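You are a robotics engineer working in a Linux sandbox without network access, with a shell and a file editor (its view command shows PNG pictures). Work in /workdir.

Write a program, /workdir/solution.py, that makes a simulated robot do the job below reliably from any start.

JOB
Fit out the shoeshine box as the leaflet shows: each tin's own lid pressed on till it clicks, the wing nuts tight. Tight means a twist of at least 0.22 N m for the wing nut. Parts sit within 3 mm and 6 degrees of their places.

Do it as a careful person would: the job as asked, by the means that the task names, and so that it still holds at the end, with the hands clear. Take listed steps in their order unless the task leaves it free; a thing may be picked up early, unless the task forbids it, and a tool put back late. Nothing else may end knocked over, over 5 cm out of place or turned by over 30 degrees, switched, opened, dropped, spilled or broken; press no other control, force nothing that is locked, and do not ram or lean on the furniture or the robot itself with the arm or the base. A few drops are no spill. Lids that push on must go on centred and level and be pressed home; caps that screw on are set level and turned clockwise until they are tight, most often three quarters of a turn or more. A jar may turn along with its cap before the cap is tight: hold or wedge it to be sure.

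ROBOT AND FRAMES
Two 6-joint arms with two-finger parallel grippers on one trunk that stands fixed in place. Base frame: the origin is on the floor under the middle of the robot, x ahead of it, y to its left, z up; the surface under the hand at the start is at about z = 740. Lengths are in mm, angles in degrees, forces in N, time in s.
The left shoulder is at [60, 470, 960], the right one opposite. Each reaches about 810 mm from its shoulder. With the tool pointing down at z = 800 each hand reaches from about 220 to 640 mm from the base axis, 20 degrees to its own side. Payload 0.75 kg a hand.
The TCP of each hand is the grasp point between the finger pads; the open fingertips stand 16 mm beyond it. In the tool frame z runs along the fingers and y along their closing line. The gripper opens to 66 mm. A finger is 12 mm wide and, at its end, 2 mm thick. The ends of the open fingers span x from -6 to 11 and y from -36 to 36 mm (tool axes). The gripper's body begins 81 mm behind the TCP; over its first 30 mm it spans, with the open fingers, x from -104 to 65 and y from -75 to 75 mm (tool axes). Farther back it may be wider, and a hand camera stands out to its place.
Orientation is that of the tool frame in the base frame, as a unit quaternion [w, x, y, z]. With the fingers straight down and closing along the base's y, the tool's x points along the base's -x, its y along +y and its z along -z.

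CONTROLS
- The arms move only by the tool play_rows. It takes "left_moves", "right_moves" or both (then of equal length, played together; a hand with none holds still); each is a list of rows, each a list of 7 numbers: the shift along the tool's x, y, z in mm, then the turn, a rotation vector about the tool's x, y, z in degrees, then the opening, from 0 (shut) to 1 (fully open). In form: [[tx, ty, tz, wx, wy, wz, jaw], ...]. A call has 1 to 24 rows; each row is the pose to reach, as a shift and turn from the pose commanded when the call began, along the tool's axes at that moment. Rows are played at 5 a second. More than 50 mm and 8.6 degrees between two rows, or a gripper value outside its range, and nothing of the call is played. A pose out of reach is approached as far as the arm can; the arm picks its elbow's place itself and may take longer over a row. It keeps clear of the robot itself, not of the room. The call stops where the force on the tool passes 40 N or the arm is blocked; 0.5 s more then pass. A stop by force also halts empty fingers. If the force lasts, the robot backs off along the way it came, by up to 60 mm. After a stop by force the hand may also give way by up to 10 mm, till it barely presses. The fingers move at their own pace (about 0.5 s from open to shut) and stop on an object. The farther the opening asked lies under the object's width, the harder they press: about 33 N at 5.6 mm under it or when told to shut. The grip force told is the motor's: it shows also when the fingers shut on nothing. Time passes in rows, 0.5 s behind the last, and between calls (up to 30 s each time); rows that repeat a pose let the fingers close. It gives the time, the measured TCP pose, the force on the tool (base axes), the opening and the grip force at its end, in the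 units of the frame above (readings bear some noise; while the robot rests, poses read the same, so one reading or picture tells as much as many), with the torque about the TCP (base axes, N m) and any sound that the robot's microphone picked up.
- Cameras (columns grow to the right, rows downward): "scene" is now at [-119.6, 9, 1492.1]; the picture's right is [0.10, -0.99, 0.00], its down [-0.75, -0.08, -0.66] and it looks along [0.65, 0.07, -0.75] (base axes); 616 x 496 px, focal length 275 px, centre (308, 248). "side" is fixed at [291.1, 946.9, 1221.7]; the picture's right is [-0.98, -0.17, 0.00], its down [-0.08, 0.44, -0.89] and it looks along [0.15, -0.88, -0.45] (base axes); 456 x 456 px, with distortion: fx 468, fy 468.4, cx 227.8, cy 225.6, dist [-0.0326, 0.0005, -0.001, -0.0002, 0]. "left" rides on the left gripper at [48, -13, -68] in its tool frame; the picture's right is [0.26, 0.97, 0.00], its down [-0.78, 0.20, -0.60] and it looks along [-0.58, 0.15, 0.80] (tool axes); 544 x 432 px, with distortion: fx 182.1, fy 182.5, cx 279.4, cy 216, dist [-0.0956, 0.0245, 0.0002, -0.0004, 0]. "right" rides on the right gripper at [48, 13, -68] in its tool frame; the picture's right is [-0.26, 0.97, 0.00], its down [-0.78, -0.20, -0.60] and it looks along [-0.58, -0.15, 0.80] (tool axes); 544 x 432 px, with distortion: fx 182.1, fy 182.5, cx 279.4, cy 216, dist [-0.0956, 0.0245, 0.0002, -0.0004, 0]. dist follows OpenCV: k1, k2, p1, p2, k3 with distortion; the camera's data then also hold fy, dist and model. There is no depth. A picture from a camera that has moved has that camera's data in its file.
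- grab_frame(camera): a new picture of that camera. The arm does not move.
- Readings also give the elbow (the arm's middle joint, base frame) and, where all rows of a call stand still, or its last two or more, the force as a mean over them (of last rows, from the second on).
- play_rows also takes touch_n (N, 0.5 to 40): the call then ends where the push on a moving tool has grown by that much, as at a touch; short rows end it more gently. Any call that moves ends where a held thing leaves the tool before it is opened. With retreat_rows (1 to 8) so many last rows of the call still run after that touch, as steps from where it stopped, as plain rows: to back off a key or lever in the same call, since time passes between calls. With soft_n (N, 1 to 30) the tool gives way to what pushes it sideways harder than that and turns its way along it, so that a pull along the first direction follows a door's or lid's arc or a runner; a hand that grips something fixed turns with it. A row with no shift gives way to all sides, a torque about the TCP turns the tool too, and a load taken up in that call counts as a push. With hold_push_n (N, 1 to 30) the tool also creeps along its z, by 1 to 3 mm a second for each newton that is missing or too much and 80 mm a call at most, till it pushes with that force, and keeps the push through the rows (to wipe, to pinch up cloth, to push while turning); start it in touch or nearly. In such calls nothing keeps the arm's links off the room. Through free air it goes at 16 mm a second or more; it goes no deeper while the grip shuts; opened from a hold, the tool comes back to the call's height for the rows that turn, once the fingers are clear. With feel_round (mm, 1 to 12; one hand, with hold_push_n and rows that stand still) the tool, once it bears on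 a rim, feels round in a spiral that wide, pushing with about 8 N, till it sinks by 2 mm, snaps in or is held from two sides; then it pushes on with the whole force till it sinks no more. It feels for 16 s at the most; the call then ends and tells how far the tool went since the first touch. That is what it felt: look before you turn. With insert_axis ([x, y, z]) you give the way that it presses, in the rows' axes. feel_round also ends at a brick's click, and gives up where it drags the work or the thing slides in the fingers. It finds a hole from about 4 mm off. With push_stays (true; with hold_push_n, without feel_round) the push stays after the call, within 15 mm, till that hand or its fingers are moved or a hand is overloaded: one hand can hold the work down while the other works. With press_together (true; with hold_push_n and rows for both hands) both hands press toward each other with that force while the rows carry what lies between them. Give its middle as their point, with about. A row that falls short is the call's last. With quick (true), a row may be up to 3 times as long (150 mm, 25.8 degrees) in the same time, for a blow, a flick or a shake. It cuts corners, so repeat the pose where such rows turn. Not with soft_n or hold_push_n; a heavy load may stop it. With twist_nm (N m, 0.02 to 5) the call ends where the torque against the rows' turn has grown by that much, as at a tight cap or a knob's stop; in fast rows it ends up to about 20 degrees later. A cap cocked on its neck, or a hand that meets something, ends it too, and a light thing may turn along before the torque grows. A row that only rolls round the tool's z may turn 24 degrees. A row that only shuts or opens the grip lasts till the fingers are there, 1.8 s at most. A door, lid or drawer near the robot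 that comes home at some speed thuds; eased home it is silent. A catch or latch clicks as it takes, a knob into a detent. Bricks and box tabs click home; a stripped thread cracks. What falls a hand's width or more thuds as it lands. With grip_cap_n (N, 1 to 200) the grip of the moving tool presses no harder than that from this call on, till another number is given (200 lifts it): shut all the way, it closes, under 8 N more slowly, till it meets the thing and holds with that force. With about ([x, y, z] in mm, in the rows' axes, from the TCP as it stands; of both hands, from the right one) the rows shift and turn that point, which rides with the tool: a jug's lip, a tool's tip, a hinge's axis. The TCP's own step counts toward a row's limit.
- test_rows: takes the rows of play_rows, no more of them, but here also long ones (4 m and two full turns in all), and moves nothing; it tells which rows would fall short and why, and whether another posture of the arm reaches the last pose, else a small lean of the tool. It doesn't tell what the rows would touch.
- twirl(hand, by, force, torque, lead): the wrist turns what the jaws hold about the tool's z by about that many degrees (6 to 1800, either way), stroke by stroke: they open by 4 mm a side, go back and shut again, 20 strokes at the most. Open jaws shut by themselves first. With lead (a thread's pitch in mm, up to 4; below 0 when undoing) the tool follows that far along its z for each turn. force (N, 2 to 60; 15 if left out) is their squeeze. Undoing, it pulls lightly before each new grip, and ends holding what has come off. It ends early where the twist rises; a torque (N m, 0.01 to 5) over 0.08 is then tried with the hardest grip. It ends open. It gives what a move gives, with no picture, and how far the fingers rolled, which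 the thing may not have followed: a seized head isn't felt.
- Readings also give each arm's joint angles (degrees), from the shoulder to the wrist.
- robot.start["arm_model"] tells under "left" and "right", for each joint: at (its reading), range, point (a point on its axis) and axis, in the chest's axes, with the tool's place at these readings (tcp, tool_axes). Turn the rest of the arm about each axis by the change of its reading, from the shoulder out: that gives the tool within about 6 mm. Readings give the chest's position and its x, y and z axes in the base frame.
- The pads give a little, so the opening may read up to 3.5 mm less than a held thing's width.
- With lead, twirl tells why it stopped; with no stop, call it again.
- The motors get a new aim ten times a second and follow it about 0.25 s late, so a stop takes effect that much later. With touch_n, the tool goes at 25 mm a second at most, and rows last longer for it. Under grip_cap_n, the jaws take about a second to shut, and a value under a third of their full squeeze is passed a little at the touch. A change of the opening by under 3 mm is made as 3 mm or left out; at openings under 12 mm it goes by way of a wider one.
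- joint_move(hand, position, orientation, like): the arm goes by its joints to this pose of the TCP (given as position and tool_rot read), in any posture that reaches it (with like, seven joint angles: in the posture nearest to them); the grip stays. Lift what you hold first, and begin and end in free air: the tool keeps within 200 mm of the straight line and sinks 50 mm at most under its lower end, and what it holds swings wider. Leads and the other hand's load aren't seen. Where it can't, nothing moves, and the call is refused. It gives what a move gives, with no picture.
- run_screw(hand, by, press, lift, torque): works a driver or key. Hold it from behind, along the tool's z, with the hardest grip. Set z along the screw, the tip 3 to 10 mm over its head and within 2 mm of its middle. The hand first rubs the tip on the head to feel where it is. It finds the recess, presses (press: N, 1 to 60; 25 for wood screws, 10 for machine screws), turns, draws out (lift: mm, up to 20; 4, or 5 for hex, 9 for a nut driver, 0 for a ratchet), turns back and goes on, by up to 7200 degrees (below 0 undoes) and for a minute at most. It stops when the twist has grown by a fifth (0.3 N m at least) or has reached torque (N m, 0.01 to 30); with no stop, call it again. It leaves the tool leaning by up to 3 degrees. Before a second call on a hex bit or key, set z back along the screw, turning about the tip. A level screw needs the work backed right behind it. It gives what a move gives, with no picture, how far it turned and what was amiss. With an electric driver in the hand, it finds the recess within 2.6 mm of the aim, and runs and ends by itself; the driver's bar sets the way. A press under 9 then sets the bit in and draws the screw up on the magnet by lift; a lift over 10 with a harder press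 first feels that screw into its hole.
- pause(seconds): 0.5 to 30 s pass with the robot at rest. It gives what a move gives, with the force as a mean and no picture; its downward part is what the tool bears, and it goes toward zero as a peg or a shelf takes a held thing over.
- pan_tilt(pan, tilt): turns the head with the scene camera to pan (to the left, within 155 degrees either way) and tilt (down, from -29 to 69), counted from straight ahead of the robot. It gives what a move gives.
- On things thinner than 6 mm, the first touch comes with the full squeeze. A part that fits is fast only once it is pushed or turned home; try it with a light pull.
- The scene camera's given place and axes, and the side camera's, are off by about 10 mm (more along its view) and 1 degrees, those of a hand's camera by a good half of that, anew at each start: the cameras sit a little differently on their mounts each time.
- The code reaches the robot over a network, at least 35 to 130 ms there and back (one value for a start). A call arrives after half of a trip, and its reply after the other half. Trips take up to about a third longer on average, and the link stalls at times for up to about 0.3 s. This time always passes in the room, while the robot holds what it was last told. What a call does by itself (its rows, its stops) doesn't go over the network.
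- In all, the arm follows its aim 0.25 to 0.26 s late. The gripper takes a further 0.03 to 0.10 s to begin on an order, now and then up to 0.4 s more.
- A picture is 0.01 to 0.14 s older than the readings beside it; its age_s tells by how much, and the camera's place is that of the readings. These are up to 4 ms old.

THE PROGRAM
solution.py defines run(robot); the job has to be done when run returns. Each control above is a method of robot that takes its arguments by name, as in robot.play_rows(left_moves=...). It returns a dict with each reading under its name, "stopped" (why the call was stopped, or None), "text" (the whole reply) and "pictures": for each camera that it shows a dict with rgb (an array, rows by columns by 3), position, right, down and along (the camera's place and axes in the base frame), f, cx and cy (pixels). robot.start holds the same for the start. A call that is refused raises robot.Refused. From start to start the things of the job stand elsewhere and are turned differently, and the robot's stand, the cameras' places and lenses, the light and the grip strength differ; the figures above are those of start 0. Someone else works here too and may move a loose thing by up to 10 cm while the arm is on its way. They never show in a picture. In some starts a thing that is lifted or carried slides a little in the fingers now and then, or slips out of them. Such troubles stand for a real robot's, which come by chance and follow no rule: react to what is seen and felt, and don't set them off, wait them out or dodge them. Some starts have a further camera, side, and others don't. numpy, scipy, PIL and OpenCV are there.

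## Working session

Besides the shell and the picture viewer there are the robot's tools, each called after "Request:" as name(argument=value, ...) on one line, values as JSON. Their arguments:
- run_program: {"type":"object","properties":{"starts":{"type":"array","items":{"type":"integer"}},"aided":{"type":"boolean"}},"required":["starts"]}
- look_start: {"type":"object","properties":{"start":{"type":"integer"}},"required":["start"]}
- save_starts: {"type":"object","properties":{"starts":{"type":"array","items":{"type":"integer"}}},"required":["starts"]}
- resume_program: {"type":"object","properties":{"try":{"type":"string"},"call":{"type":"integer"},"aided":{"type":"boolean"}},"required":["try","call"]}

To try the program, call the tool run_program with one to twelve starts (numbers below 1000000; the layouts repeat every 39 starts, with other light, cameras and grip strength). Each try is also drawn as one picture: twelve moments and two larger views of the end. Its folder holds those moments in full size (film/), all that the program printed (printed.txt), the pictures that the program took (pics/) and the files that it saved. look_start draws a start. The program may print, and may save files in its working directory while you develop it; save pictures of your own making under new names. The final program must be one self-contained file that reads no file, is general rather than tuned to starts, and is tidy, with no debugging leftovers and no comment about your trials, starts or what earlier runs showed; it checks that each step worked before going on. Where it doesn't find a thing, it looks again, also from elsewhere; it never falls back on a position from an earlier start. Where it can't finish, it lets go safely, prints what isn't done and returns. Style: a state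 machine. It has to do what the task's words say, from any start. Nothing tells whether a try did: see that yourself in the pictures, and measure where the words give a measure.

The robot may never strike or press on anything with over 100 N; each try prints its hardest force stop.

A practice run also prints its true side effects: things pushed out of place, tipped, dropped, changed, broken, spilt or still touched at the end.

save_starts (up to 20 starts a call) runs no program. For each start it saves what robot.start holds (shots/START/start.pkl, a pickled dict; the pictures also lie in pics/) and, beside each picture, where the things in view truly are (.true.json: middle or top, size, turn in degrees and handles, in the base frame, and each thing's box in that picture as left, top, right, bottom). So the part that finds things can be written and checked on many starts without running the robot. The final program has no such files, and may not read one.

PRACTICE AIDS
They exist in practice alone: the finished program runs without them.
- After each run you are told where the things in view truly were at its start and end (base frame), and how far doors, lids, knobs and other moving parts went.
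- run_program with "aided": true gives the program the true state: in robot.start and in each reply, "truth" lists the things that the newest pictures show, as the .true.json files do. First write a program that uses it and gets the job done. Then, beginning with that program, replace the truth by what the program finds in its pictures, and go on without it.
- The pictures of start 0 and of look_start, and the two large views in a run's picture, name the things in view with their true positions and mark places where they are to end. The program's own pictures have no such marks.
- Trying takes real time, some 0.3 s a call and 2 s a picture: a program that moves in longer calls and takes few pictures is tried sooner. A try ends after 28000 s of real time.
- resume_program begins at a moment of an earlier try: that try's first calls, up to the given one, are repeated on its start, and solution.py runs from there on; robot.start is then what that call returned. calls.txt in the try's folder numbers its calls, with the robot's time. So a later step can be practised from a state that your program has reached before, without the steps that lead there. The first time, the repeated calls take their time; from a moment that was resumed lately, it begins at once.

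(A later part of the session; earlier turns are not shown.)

View /workdir/tmp/a.png

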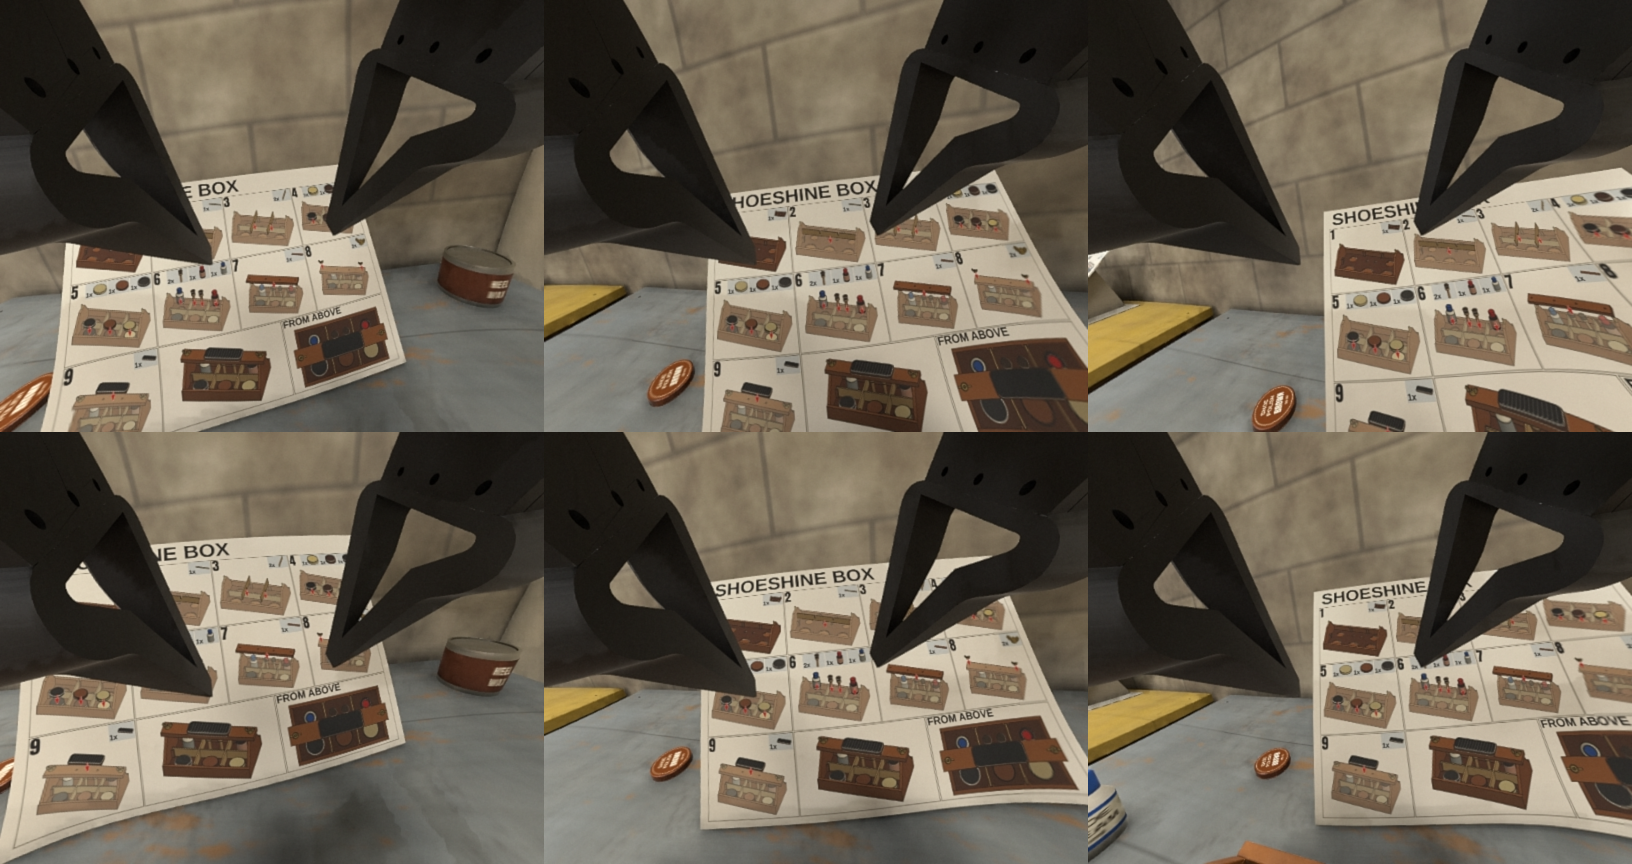

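```bash
cd /workdir; cat > tmp/l.py <<'E'
import cv2,glob,numpy as np,sys
fs=sorted(glob.glob('runs/005_start0/pics/*_right.png'))[1:]
ims=[cv2.rotate(cv2.imread(f),cv2.ROTATE_180) for f in fs]
a=cv2.resize(ims[1][170:432,160:544],None,fx=4,fy=4,interpolation=cv2.INTER_CUBIC)
b=cv2.resize(ims[4][200:400,160:544],None,fx=4,fy=4,interpolation=cv2.INTER_CUBIC)
cv2.imwrite('tmp/a.png',np.vstack([a,b]))
E
python3 tmp/l.py
```

```text
(no output)
```

View /workdir/tmp/a.png

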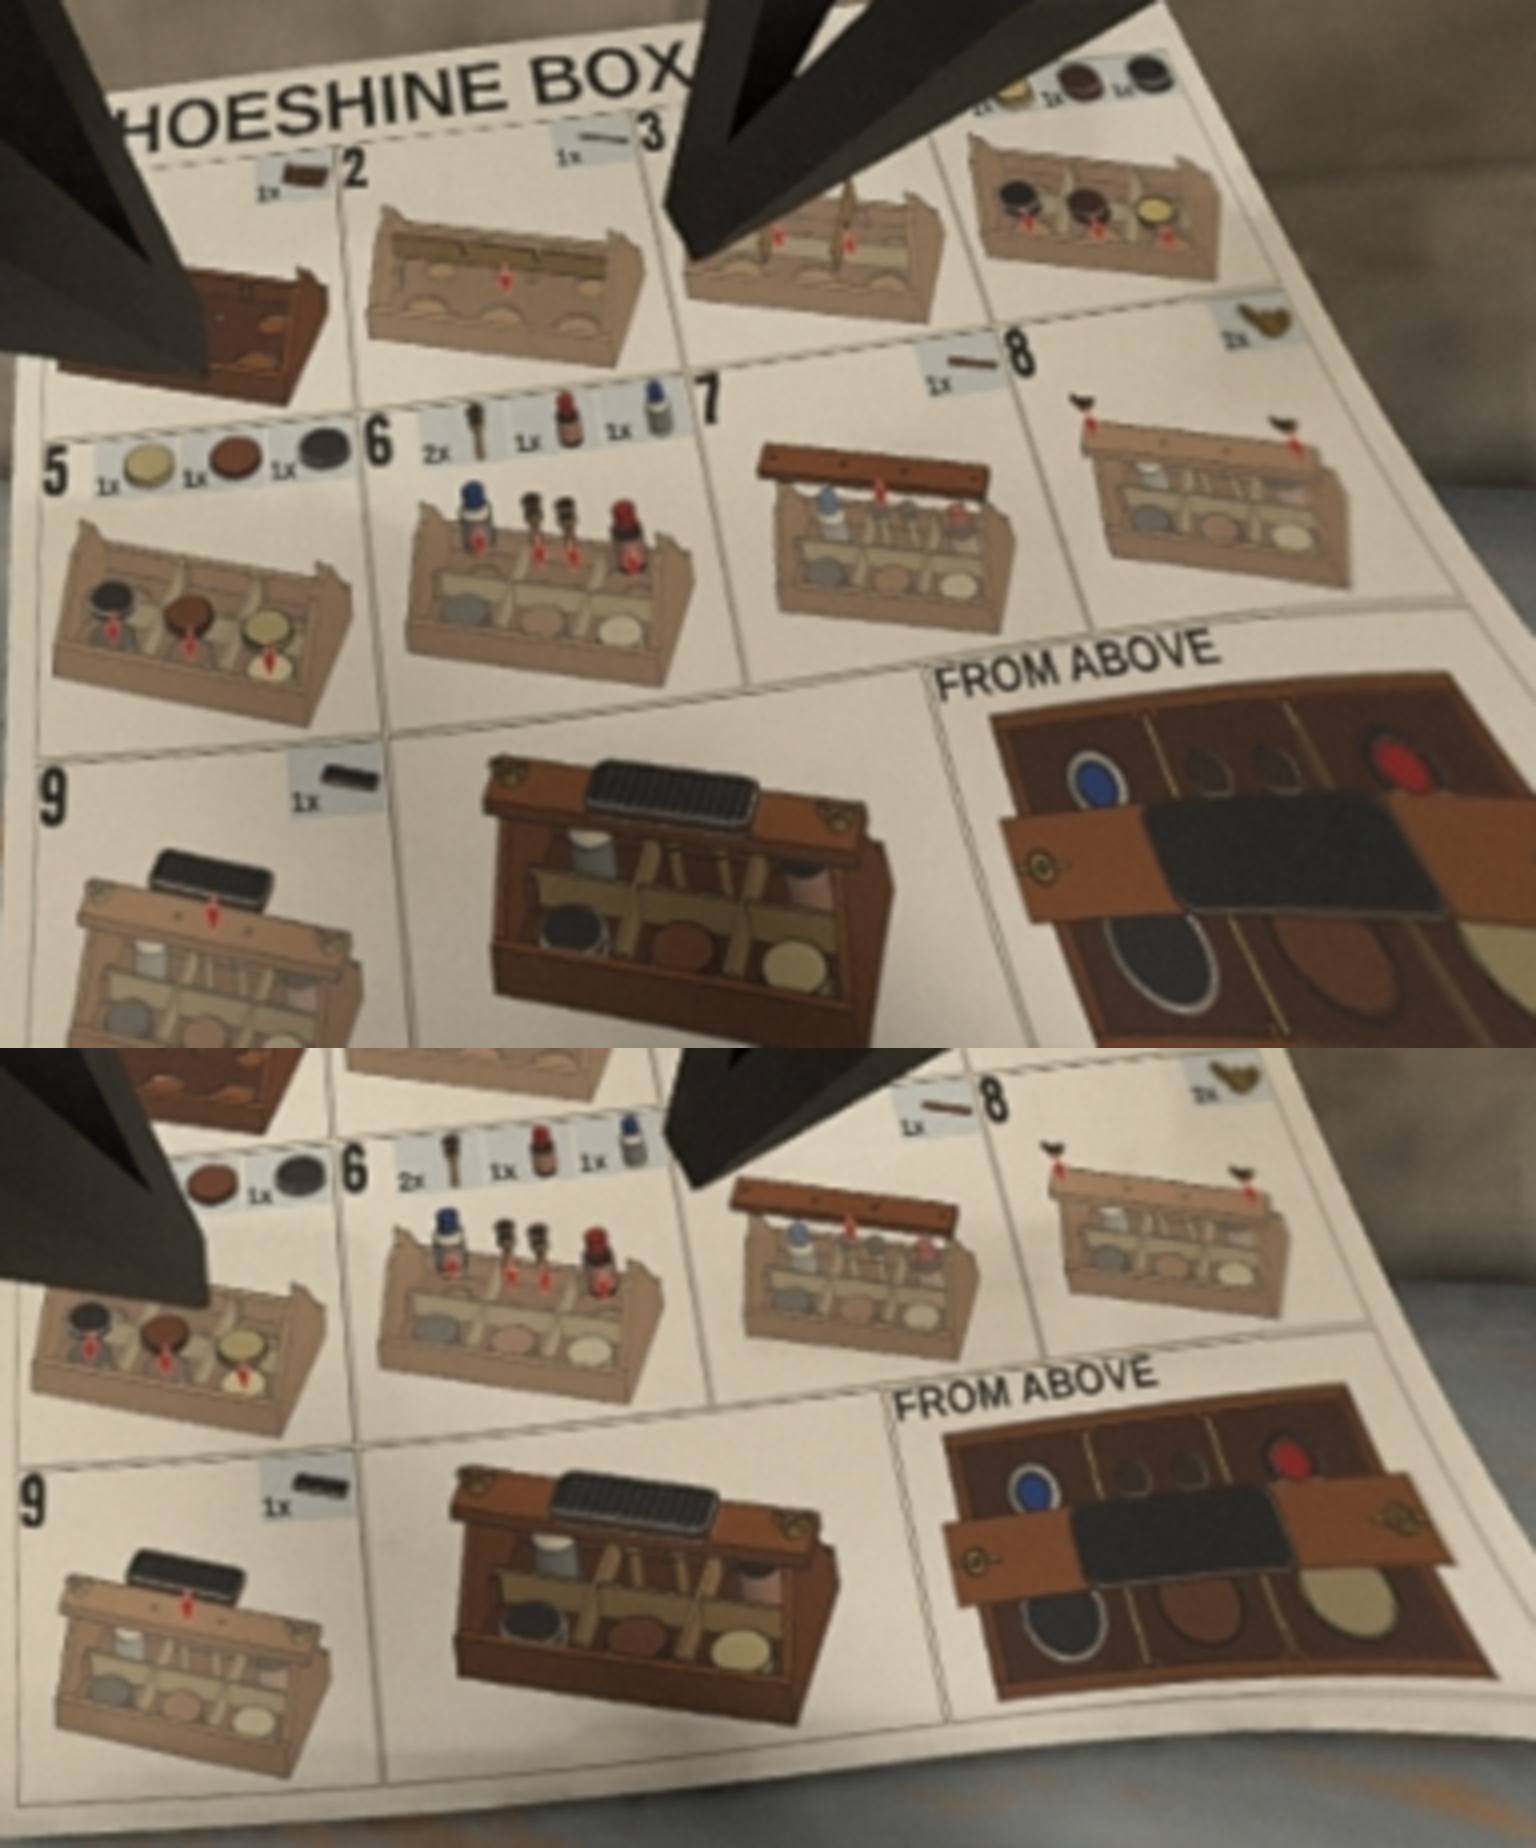

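```bash
cd /workdir; mkdir -p src exp
cat > exp/lib0.py <<'E'
import numpy as np, pickle, time
from scipy.spatial.transform import Rotation as Rot

def quat(q): return Rot.from_quat([q[1],q[2],q[3],q[0]]).as_matrix()
DOWN=np.diag([-1.,1,-1])
def rz(a): return Rot.from_euler('z',a,degrees=True).as_matrix()
def ry(a): return Rot.from_euler('y',a,degrees=True).as_matrix()
def rx(a): return Rot.from_euler('x',a,degrees=True).as_matrix()
SH={'left':np.array([60,470,960.]),'right':np.array([60,-470,960.])}
LOG=[]
class Rec:
    def __init__(s,r): s._r=r; s.start=r.start; LOG.append(('start',{},r.start))
    def __getattr__(s,n):
        f=getattr(s._r,n)
        def g(**k):
            o=f(**k); LOG.append((n,k,o)); return o
        return g
def ori(az,tilt,roll=0): return rz(az)@ry(-tilt)@rz(roll)@DOWN
class A:
    def __init__(s,robot,h):
        s.r=robot; s.h=h; s.p=np.array(robot.start[h+'_position']); s.R=quat(robot.start[h+'_tool_rot']); s.jaw=1
    def go(s,p,R=None,jaw=None,step=40,quiet=False,hold=0,**kw):
        if jaw is not None: s.jaw=jaw
        if R is None: R=s.R
        p=np.array(p,float)
        reach=np.linalg.norm(p-200*R[:,2]-SH[s.h])
        if reach>598: print('TOO FAR',p,reach); return
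        d=s.R.T@(p-s.p); w=Rot.from_matrix(s.R.T@R).as_rotvec(degrees=True)
        n=int(max(1,np.ceil(np.linalg.norm(d)/step),np.ceil(np.linalg.norm(w)/8)))
        rows=[[*(d*k/n),*(w*k/n),s.jaw] for k in range(1,n+1)]
        rows+=[rows[-1]]*hold
        o=s.r.play_rows(**{s.h+'_moves':[[float(x) for x in r] for r in rows]},**kw)
        s.p=p; s.R=R; s.o=o
        if not quiet: print('go',s.h,p,'off',(o[s.h+'_position']-p).round(1),Rot.from_matrix(quat(o[s.h+'_tool_rot'])@R.T).as_rotvec(degrees=True).round(2),'F',o[s.h+'_wrist_force'],'w',o[s.h+'_gripper_width'],o['stopped'])
        return o
    def pic(s): return s.r.grab_frame(camera=s.h)
    def radial(s,p,tilt,roll=0,**k):
        d=np.array(p)-SH[s.h]; az=np.degrees(np.arctan2(d[1],d[0]))
        return s.go(p,ori(az,tilt,roll),**k)
def run(robot):
    try: main(Rec(robot))
    finally: pickle.dump(LOG,open('log.pkl','wb'))
E
cat > exp/e1.py <<'E'
def main(robot):
    L=A(robot,'left'); R=A(robot,'right')
    L.go([300,450,1050],DOWN); R.go([300,-450,1050],DOWN)
    robot.grab_frame(camera='scene')
    for arm,sg in ((R,-1),(L,1)):
        for p,t,roll in [((400,-46+sg*100,960),10,0),((400,-46+sg*100,960),10,sg*45),((420,-46+sg*50,900),25,sg*45),((470,-46+sg*50,900),30,0),((470,-46+sg*50,940),30,-sg*60),
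                     ((500,-46+sg*20,860),35,sg*40),((450,-46+sg*20,850),30,sg*50),((500,-46+sg*80,960),25,sg*100),((520,-46+sg*200,960),10,-sg*40),((450,-46+sg*220,940),10,0),((350,-46+sg*100,860),20,sg*45),((350,-46+sg*100,1000),10,sg*45)]:
            if arm.radial(p,t,roll,quiet=True): arm.pic()
        arm.go([300,sg*450,1050],DOWN)
    for p,t,roll in [((420,-280,900),0,0),((440,-300,840),0,-20),((470,-250,850),0,-90),((470,-370,850),0,70),((380,-450,850),0,0),((400,-400,830),20,-60),((470,-540,880),0,0),((330,-250,850),0,0),((300,-270,790),0,0),((300,-270,790),0,60),((380,-60,800),10,0),((300,-60,850),0,0)]:
        if R.radial(p,t,roll,quiet=True): R.pic()
    R.go([300,-450,1050],DOWN)
    for p,t,roll in [((400,350,900),0,0),((361,353,820),0,0),((410,194,800),0,0),((450,300,880),20,30),((430,470,820),0,0)]:
        if L.radial(p,t,roll,quiet=True): L.pic()
    L.radial((400,200,900),0)
    for ax in range(3):
        p0=L.p.copy()
        out=[]
        for d in [1,2,3,4,5,6,8,10,9,8,7,6,5,4,3,2,1,0]:
            p=p0.copy(); p[ax]+=d
            o=L.go(p,quiet=True); out.append((d,(o['left_position']-p0).round(1).tolist(),o['left_wrist_force']))
        print(ax,*out,sep='\n')
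E
cat exp/lib0.py exp/e1.py > solution.py
```

```text
(no output)
```

Request:
run_program(starts=[0])

```text
start 0: the program ran to its end; ended at 141 s after 143 calls; force stops 0; side effects: none; picture: runs/006_start0/film.png
truly, at the start (base frame, mm): shoeshine box middle [513.0, -46.0, 815.0], turned -88.0 degrees; long divider middle [472.0, -276.0, 764.0], turned 15.0 degrees; short divider middle [482.0, -317.0, 764.0], turned 15.0 degrees; short divider middle [493.0, -358.0, 764.0], turned 15.0 degrees; small black polish tin middle [451.0, 471.0, 751.0], turned -126.0 degrees; small brown polish tin middle [297.0, 475.0, 751.0], turned 114.0 degrees; small neutral polish tin middle [361.0, 353.0, 751.0], turned -101.0 degrees; blue-capped bottle middle [574.0, 324.0, 784.0], turned -12.0 degrees; red-capped bottle middle [484.0, 281.0, 784.0], turned 180.0 degrees; round dauber middle [517.0, -557.0, 782.0], turned 79.0 degrees; round dauber middle [588.0, -537.0, 782.0], turned -123.0 degrees; footrest bar middle [301.0, -47.0, 748.0], turned 93.0 degrees; rubber-topped foot pad middle [395.0, -450.0, 760.0], turned 0.0 degrees; black tin lid middle [508.0, 177.0, 745.0], turned 87.0 degrees; brown tin lid middle [707.0, 187.0, 745.0], turned 31.0 degrees; neutral tin lid middle [410.0, 194.0, 745.0], turned -174.0 degrees
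truly, at the end (base frame, mm): shoeshine box middle [513.0, -46.0, 815.0], turned -88.0 degrees; long divider middle [472.0, -276.0, 764.0], turned 15.0 degrees; short divider middle [482.0, -317.0, 764.0], turned 15.0 degrees; short divider middle [493.0, -358.0, 764.0], turned 15.0 degrees; small black polish tin middle [451.0, 471.0, 751.0], turned -126.0 degrees; small brown polish tin middle [297.0, 475.0, 751.0], turned 114.0 degrees; small neutral polish tin middle [361.0, 353.0, 751.0], turned -101.0 degrees; blue-capped bottle middle [574.0, 324.0, 784.0], turned -12.0 degrees; red-capped bottle middle [484.0, 281.0, 784.0], turned 180.0 degrees; round dauber middle [517.0, -557.0, 782.0], turned 79.0 degrees; round dauber middle [588.0, -537.0, 782.0], turned -123.0 degrees; footrest bar middle [301.0, -47.0, 748.0], turned 93.0 degrees; rubber-topped foot pad middle [395.0, -450.0, 760.0], turned 0.0 degrees; black tin lid middle [508.0, 177.0, 745.0], turned 87.0 degrees; brown tin lid middle [707.0, 187.0, 745.0], turned 31.0 degrees; neutral tin lid middle [410.0, 194.0, 745.0], turned -174.0 degrees
2.2 -1.8] [-1.03  0.23 -0.11] F [5.0, -0.1, 1.3] w 66.0 None
go right [ 300. -450. 1050.] off [-1.3  1.1 -6.6] [0.57 1.03 0.23] F [0.3, 0.4, -4.4] w 66.0 None
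go left [400. 200. 900.] off [-3.5 -0.4  1.6] [-0.58  0.08  0.17] F [-5.7, 4.5, -0.4] w 66.0 None
0
(1, [-2.5, -1.3, 1.5], [-6.1, 4.5, -1.1])
(2, [-2.2, -1.2, 1.3], [-6.4, 4.6, -0.7])
(3, [-1.1, -2.0, 1.2], [-5.7, 4.7, -0.3])
(4, [0.5, -1.7, 1.0], [-7.1, 5.1, -1.2])
(5, [0.8, -1.9, 1.8], [-6.5, 4.6, -0.9])
(6, [2.6, -2.0, 1.8], [-7.0, 4.4, -0.1])
(8, [4.2, -1.6, 1.5], [-6.9, 5.1, -1.2])
(10, [6.2, -1.6, 0.9], [-6.9, 5.5, -0.7])
(9, [6.8, -1.5, 1.8], [-4.2, 3.3, -0.2])
(8, [6.9, -1.5, 1.8], [-2.1, 2.2, 0.0])
(7, [6.9, -1.6, 1.7], [-1.1, 0.0, 0.4])
(6, [6.9, -1.6, 1.7], [2.7, -0.8, 0.9])
(5, [5.9, -0.8, -0.1], [4.3, -3.6, 1.2])
(4, [5.6, -0.7, -0.4], [4.9, -3.3, 0.4])
(3, [3.9, -0.6, -1.7], [4.6, -3.3, 0.2])
(2, [3.1, -0.8, -2.4], [5.4, -3.9, 0.9])
(1, [2.1, -0.7, -3.2], [6.9, -5.4, -0.1])
(0, [0.2, 0.0, -5.3], [7.2, -6.0, -1.4])
1
(1, [0.1, 0.1, -5.3], [7.1, -5.1, -0.8])
(2, [-0.5, 0.6, -6.1], [7.7, -4.6, -1.8])
(3, [-1.4, 1.3, -6.8], [7.8, -6.3, -1.0])
(4, [-1.7, 1.5, -6.5], [8.1, -6.3, -2.2])
(5, [-2.3, 2.6, -6.0], [8.3, -6.0, -2.3])
(6, [-1.3, 3.8, -6.1], [8.1, -5.2, -0.8])
(8, [-1.2, 5.5, -5.4], [8.2, -5.3, -1.1])
(10, [-1.4, 7.6, -5.8], [7.6, -5.7, -2.2])
(9, [-1.5, 7.7, -5.8], [6.1, -4.9, -1.7])
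(8, [-1.5, 7.7, -5.7], [4.3, -3.6, -1.3])
(7, [-1.5, 7.7, -5.6], [2.0, -0.6, -2.1])
(6, [-1.4, 7.6, -5.4], [-0.4, -0.1, -3.3])
(5, [-1.7, 6.5, -5.1], [-1.6, 2.4, -2.4])
(4, [-1.7, 5.6, -4.6], [-3.0, 2.7, -2.4])
(3, [-1.6, 4.6, -3.7], [-3.1, 3.5, -1.6])
(2, [-1.6, 3.5, -2.9], [-3.8, 3.5, -2.0])
(1, [-1.9, 2.7, -2.8], [-2.4, 2.5, -1.6])
(0, [-1.3, 1.5, -1.7], [-4.2, 4.3, -0.2])
2
(1, [-2.1, 1.0, -1.6], [-4.4, 3.3, -1.8])
(2, [-2.0, 0.9, -1.1], [-3.5, 2.8, -1.3])
(3, [-2.3, 1.2, -0.9], [-3.3, 3.1, -2.3])
(4, [-2.1, 1.1, 0.1], [-3.0, 4.3, -2.5])
(5, [-2.3, 1.2, 0.3], [-1.9, 2.2, -2.1])
(6, [-2.8, 1.3, 0.4], [-1.8, 2.2, -4.0])
(8, [-2.0, 0.7, 2.2], [-2.2, 2.5, -3.0])
(10, [-2.7, 1.2, 2.9], [-1.2, 1.5, -3.6])
(9, [-2.5, 1.1, 3.1], [-1.7, 1.8, -2.8])
(8, [-2.4, 1.0, 3.3], [-2.4, 1.7, -2.1])
(7, [-2.3, 0.8, 3.4], [-0.1, -0.8, -0.4])
(6, [-1.4, 0.5, 3.3], [1.6, -0.8, 0.4])
(5, [-1.1, 0.2, 3.4], [-0.2, 1.0, -0.6])
(4, [-0.9, -0.2, 3.6], [0.1, 0.5, -0.3])
(3, [-0.1, -0.7, 3.7], [1.7, -1.0, -0.2])
(2, [0.2, -0.9, 3.6], [0.8, -0.3, 1.5])
(1, [0.5, -1.4, 3.3], [2.4, -2.0, 2.0])
(0, [0.8, -1.6, 3.2], [2.0, -0.8, 2.3])
```

```bash
cd /workdir; cat > tmp/mont.py <<'E'
import cv2,glob,numpy as np,sys
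def mont(fs,out,cols=3,scale=1.0,rot=True,crop=None):
    ims=[]
    for f in fs:
        a=cv2.imread(f) if isinstance(f,str) else f
        if rot and a.shape[1]==544: a=cv2.rotate(a,cv2.ROTATE_180)
        if crop: a=a[crop[1]:crop[3],crop[0]:crop[2]]
        a=cv2.resize(a,None,fx=scale,fy=scale,interpolation=cv2.INTER_CUBIC)
        if isinstance(f,str): cv2.putText(a,f.split('/')[-1][:-4],(3,16),0,0.55,(0,255,255),1)
        ims.append(a)
    h=max(a.shape[0] for a in ims); w=max(a.shape[1] for a in ims)
    ims=[cv2.copyMakeBorder(a,0,h-a.shape[0],0,w-a.shape[1],0) for a in ims]
    while len(ims)%cols: ims.append(ims[0]*0)
    cv2.imwrite(out,np.vstack([np.hstack(ims[i:i+cols]) for i in range(0,len(ims),cols)]))
if __name__=='__main__':
    run=sys.argv[1]; ids=sys.argv[2].split(',')
    fs=[]
    allf=sorted(glob.glob(f'runs/{run}*/pics/*.png'),key=lambda f:int(f.split('/')[-1].split('_')[0]))
    for i in ids:
        a,b=(i.split('-')+[i])[:2]
        fs+=[f for f in allf if int(a)<=int(f.split('/')[-1].split('_')[0])<=int(b)]
    mont(fs,'tmp/a.png',int(sys.argv[3]) if len(sys.argv)>3 else 3,float(sys.argv[4]) if len(sys.argv)>4 else 1,crop=eval(sys.argv[5]) if len(sys.argv)>5 else None)
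E
ls runs/006_start0/pics/*.png | xargs -n1 basename | tr '\n' ' '; ls runs/006_start0; python3 tmp/mont.py 006 5-28 3 1 "(0,100,544,432)"
```

```text
000_left.png 000_right.png 000_scene.png 000_side.png 003_scene.png 005_right.png 007_right.png 010_right.png 012_right.png 014_right.png 017_right.png 019_right.png 021_right.png 024_right.png 026_right.png 028_right.png 030_right.png 034_left.png 036_left.png 039_left.png 041_left.png 043_left.png 046_left.png 048_left.png 050_left.png 053_left.png 055_left.png 057_left.png 059_left.png 063_right.png 065_right.png 068_right.png 070_right.png 073_right.png 075_right.png 077_right.png 080_right.png 082_right.png 084_right.png 087_right.png 089_right.png 093_left.png 095_left.png 097_left.png 100_left.png 102_left.png calls.txt
film
film.png
log.pkl
pics
printed.txt
solution.py
```

View /workdir/tmp/a.png

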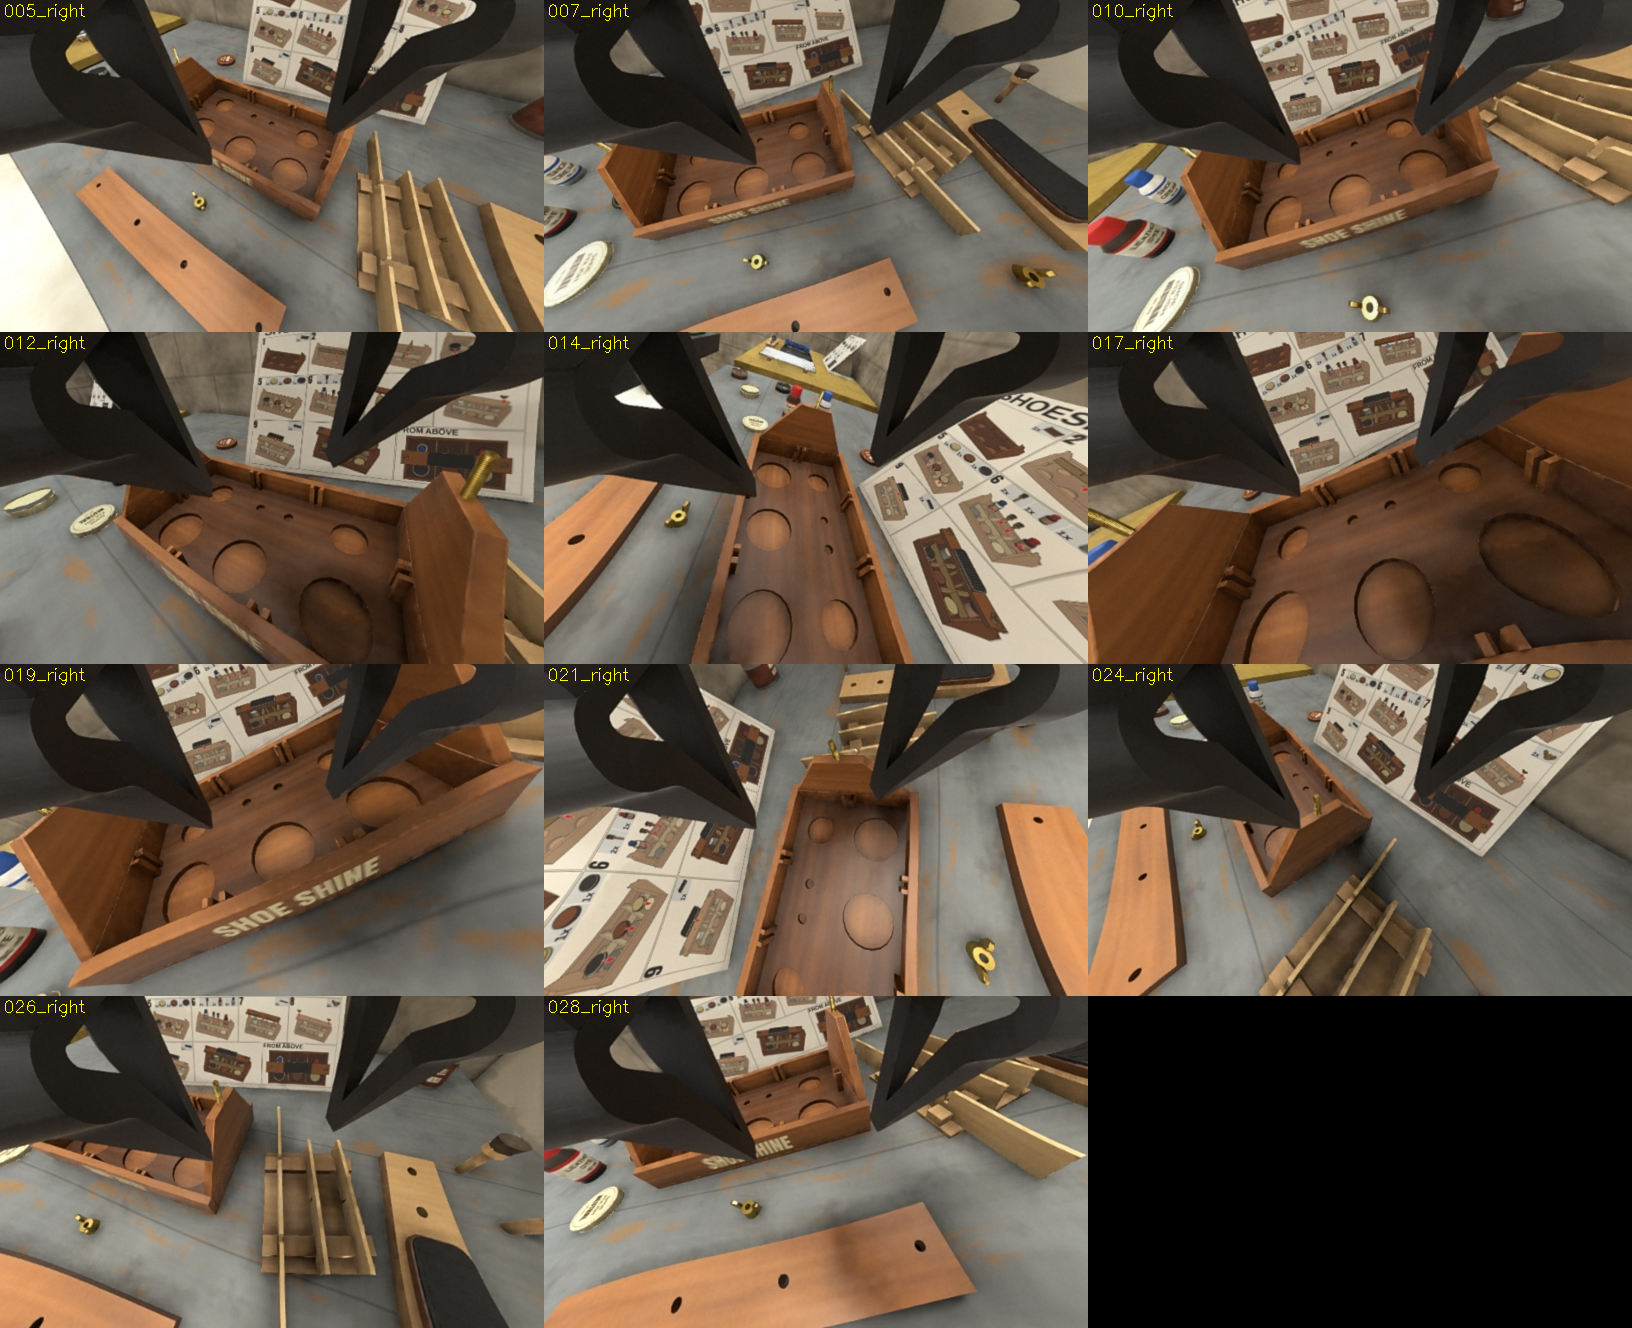

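```bash
cd /workdir; python3 tmp/mont.py 006 63-89,95,97,100 3 1 "(0,130,544,432)"
```

```text
(no output)
```

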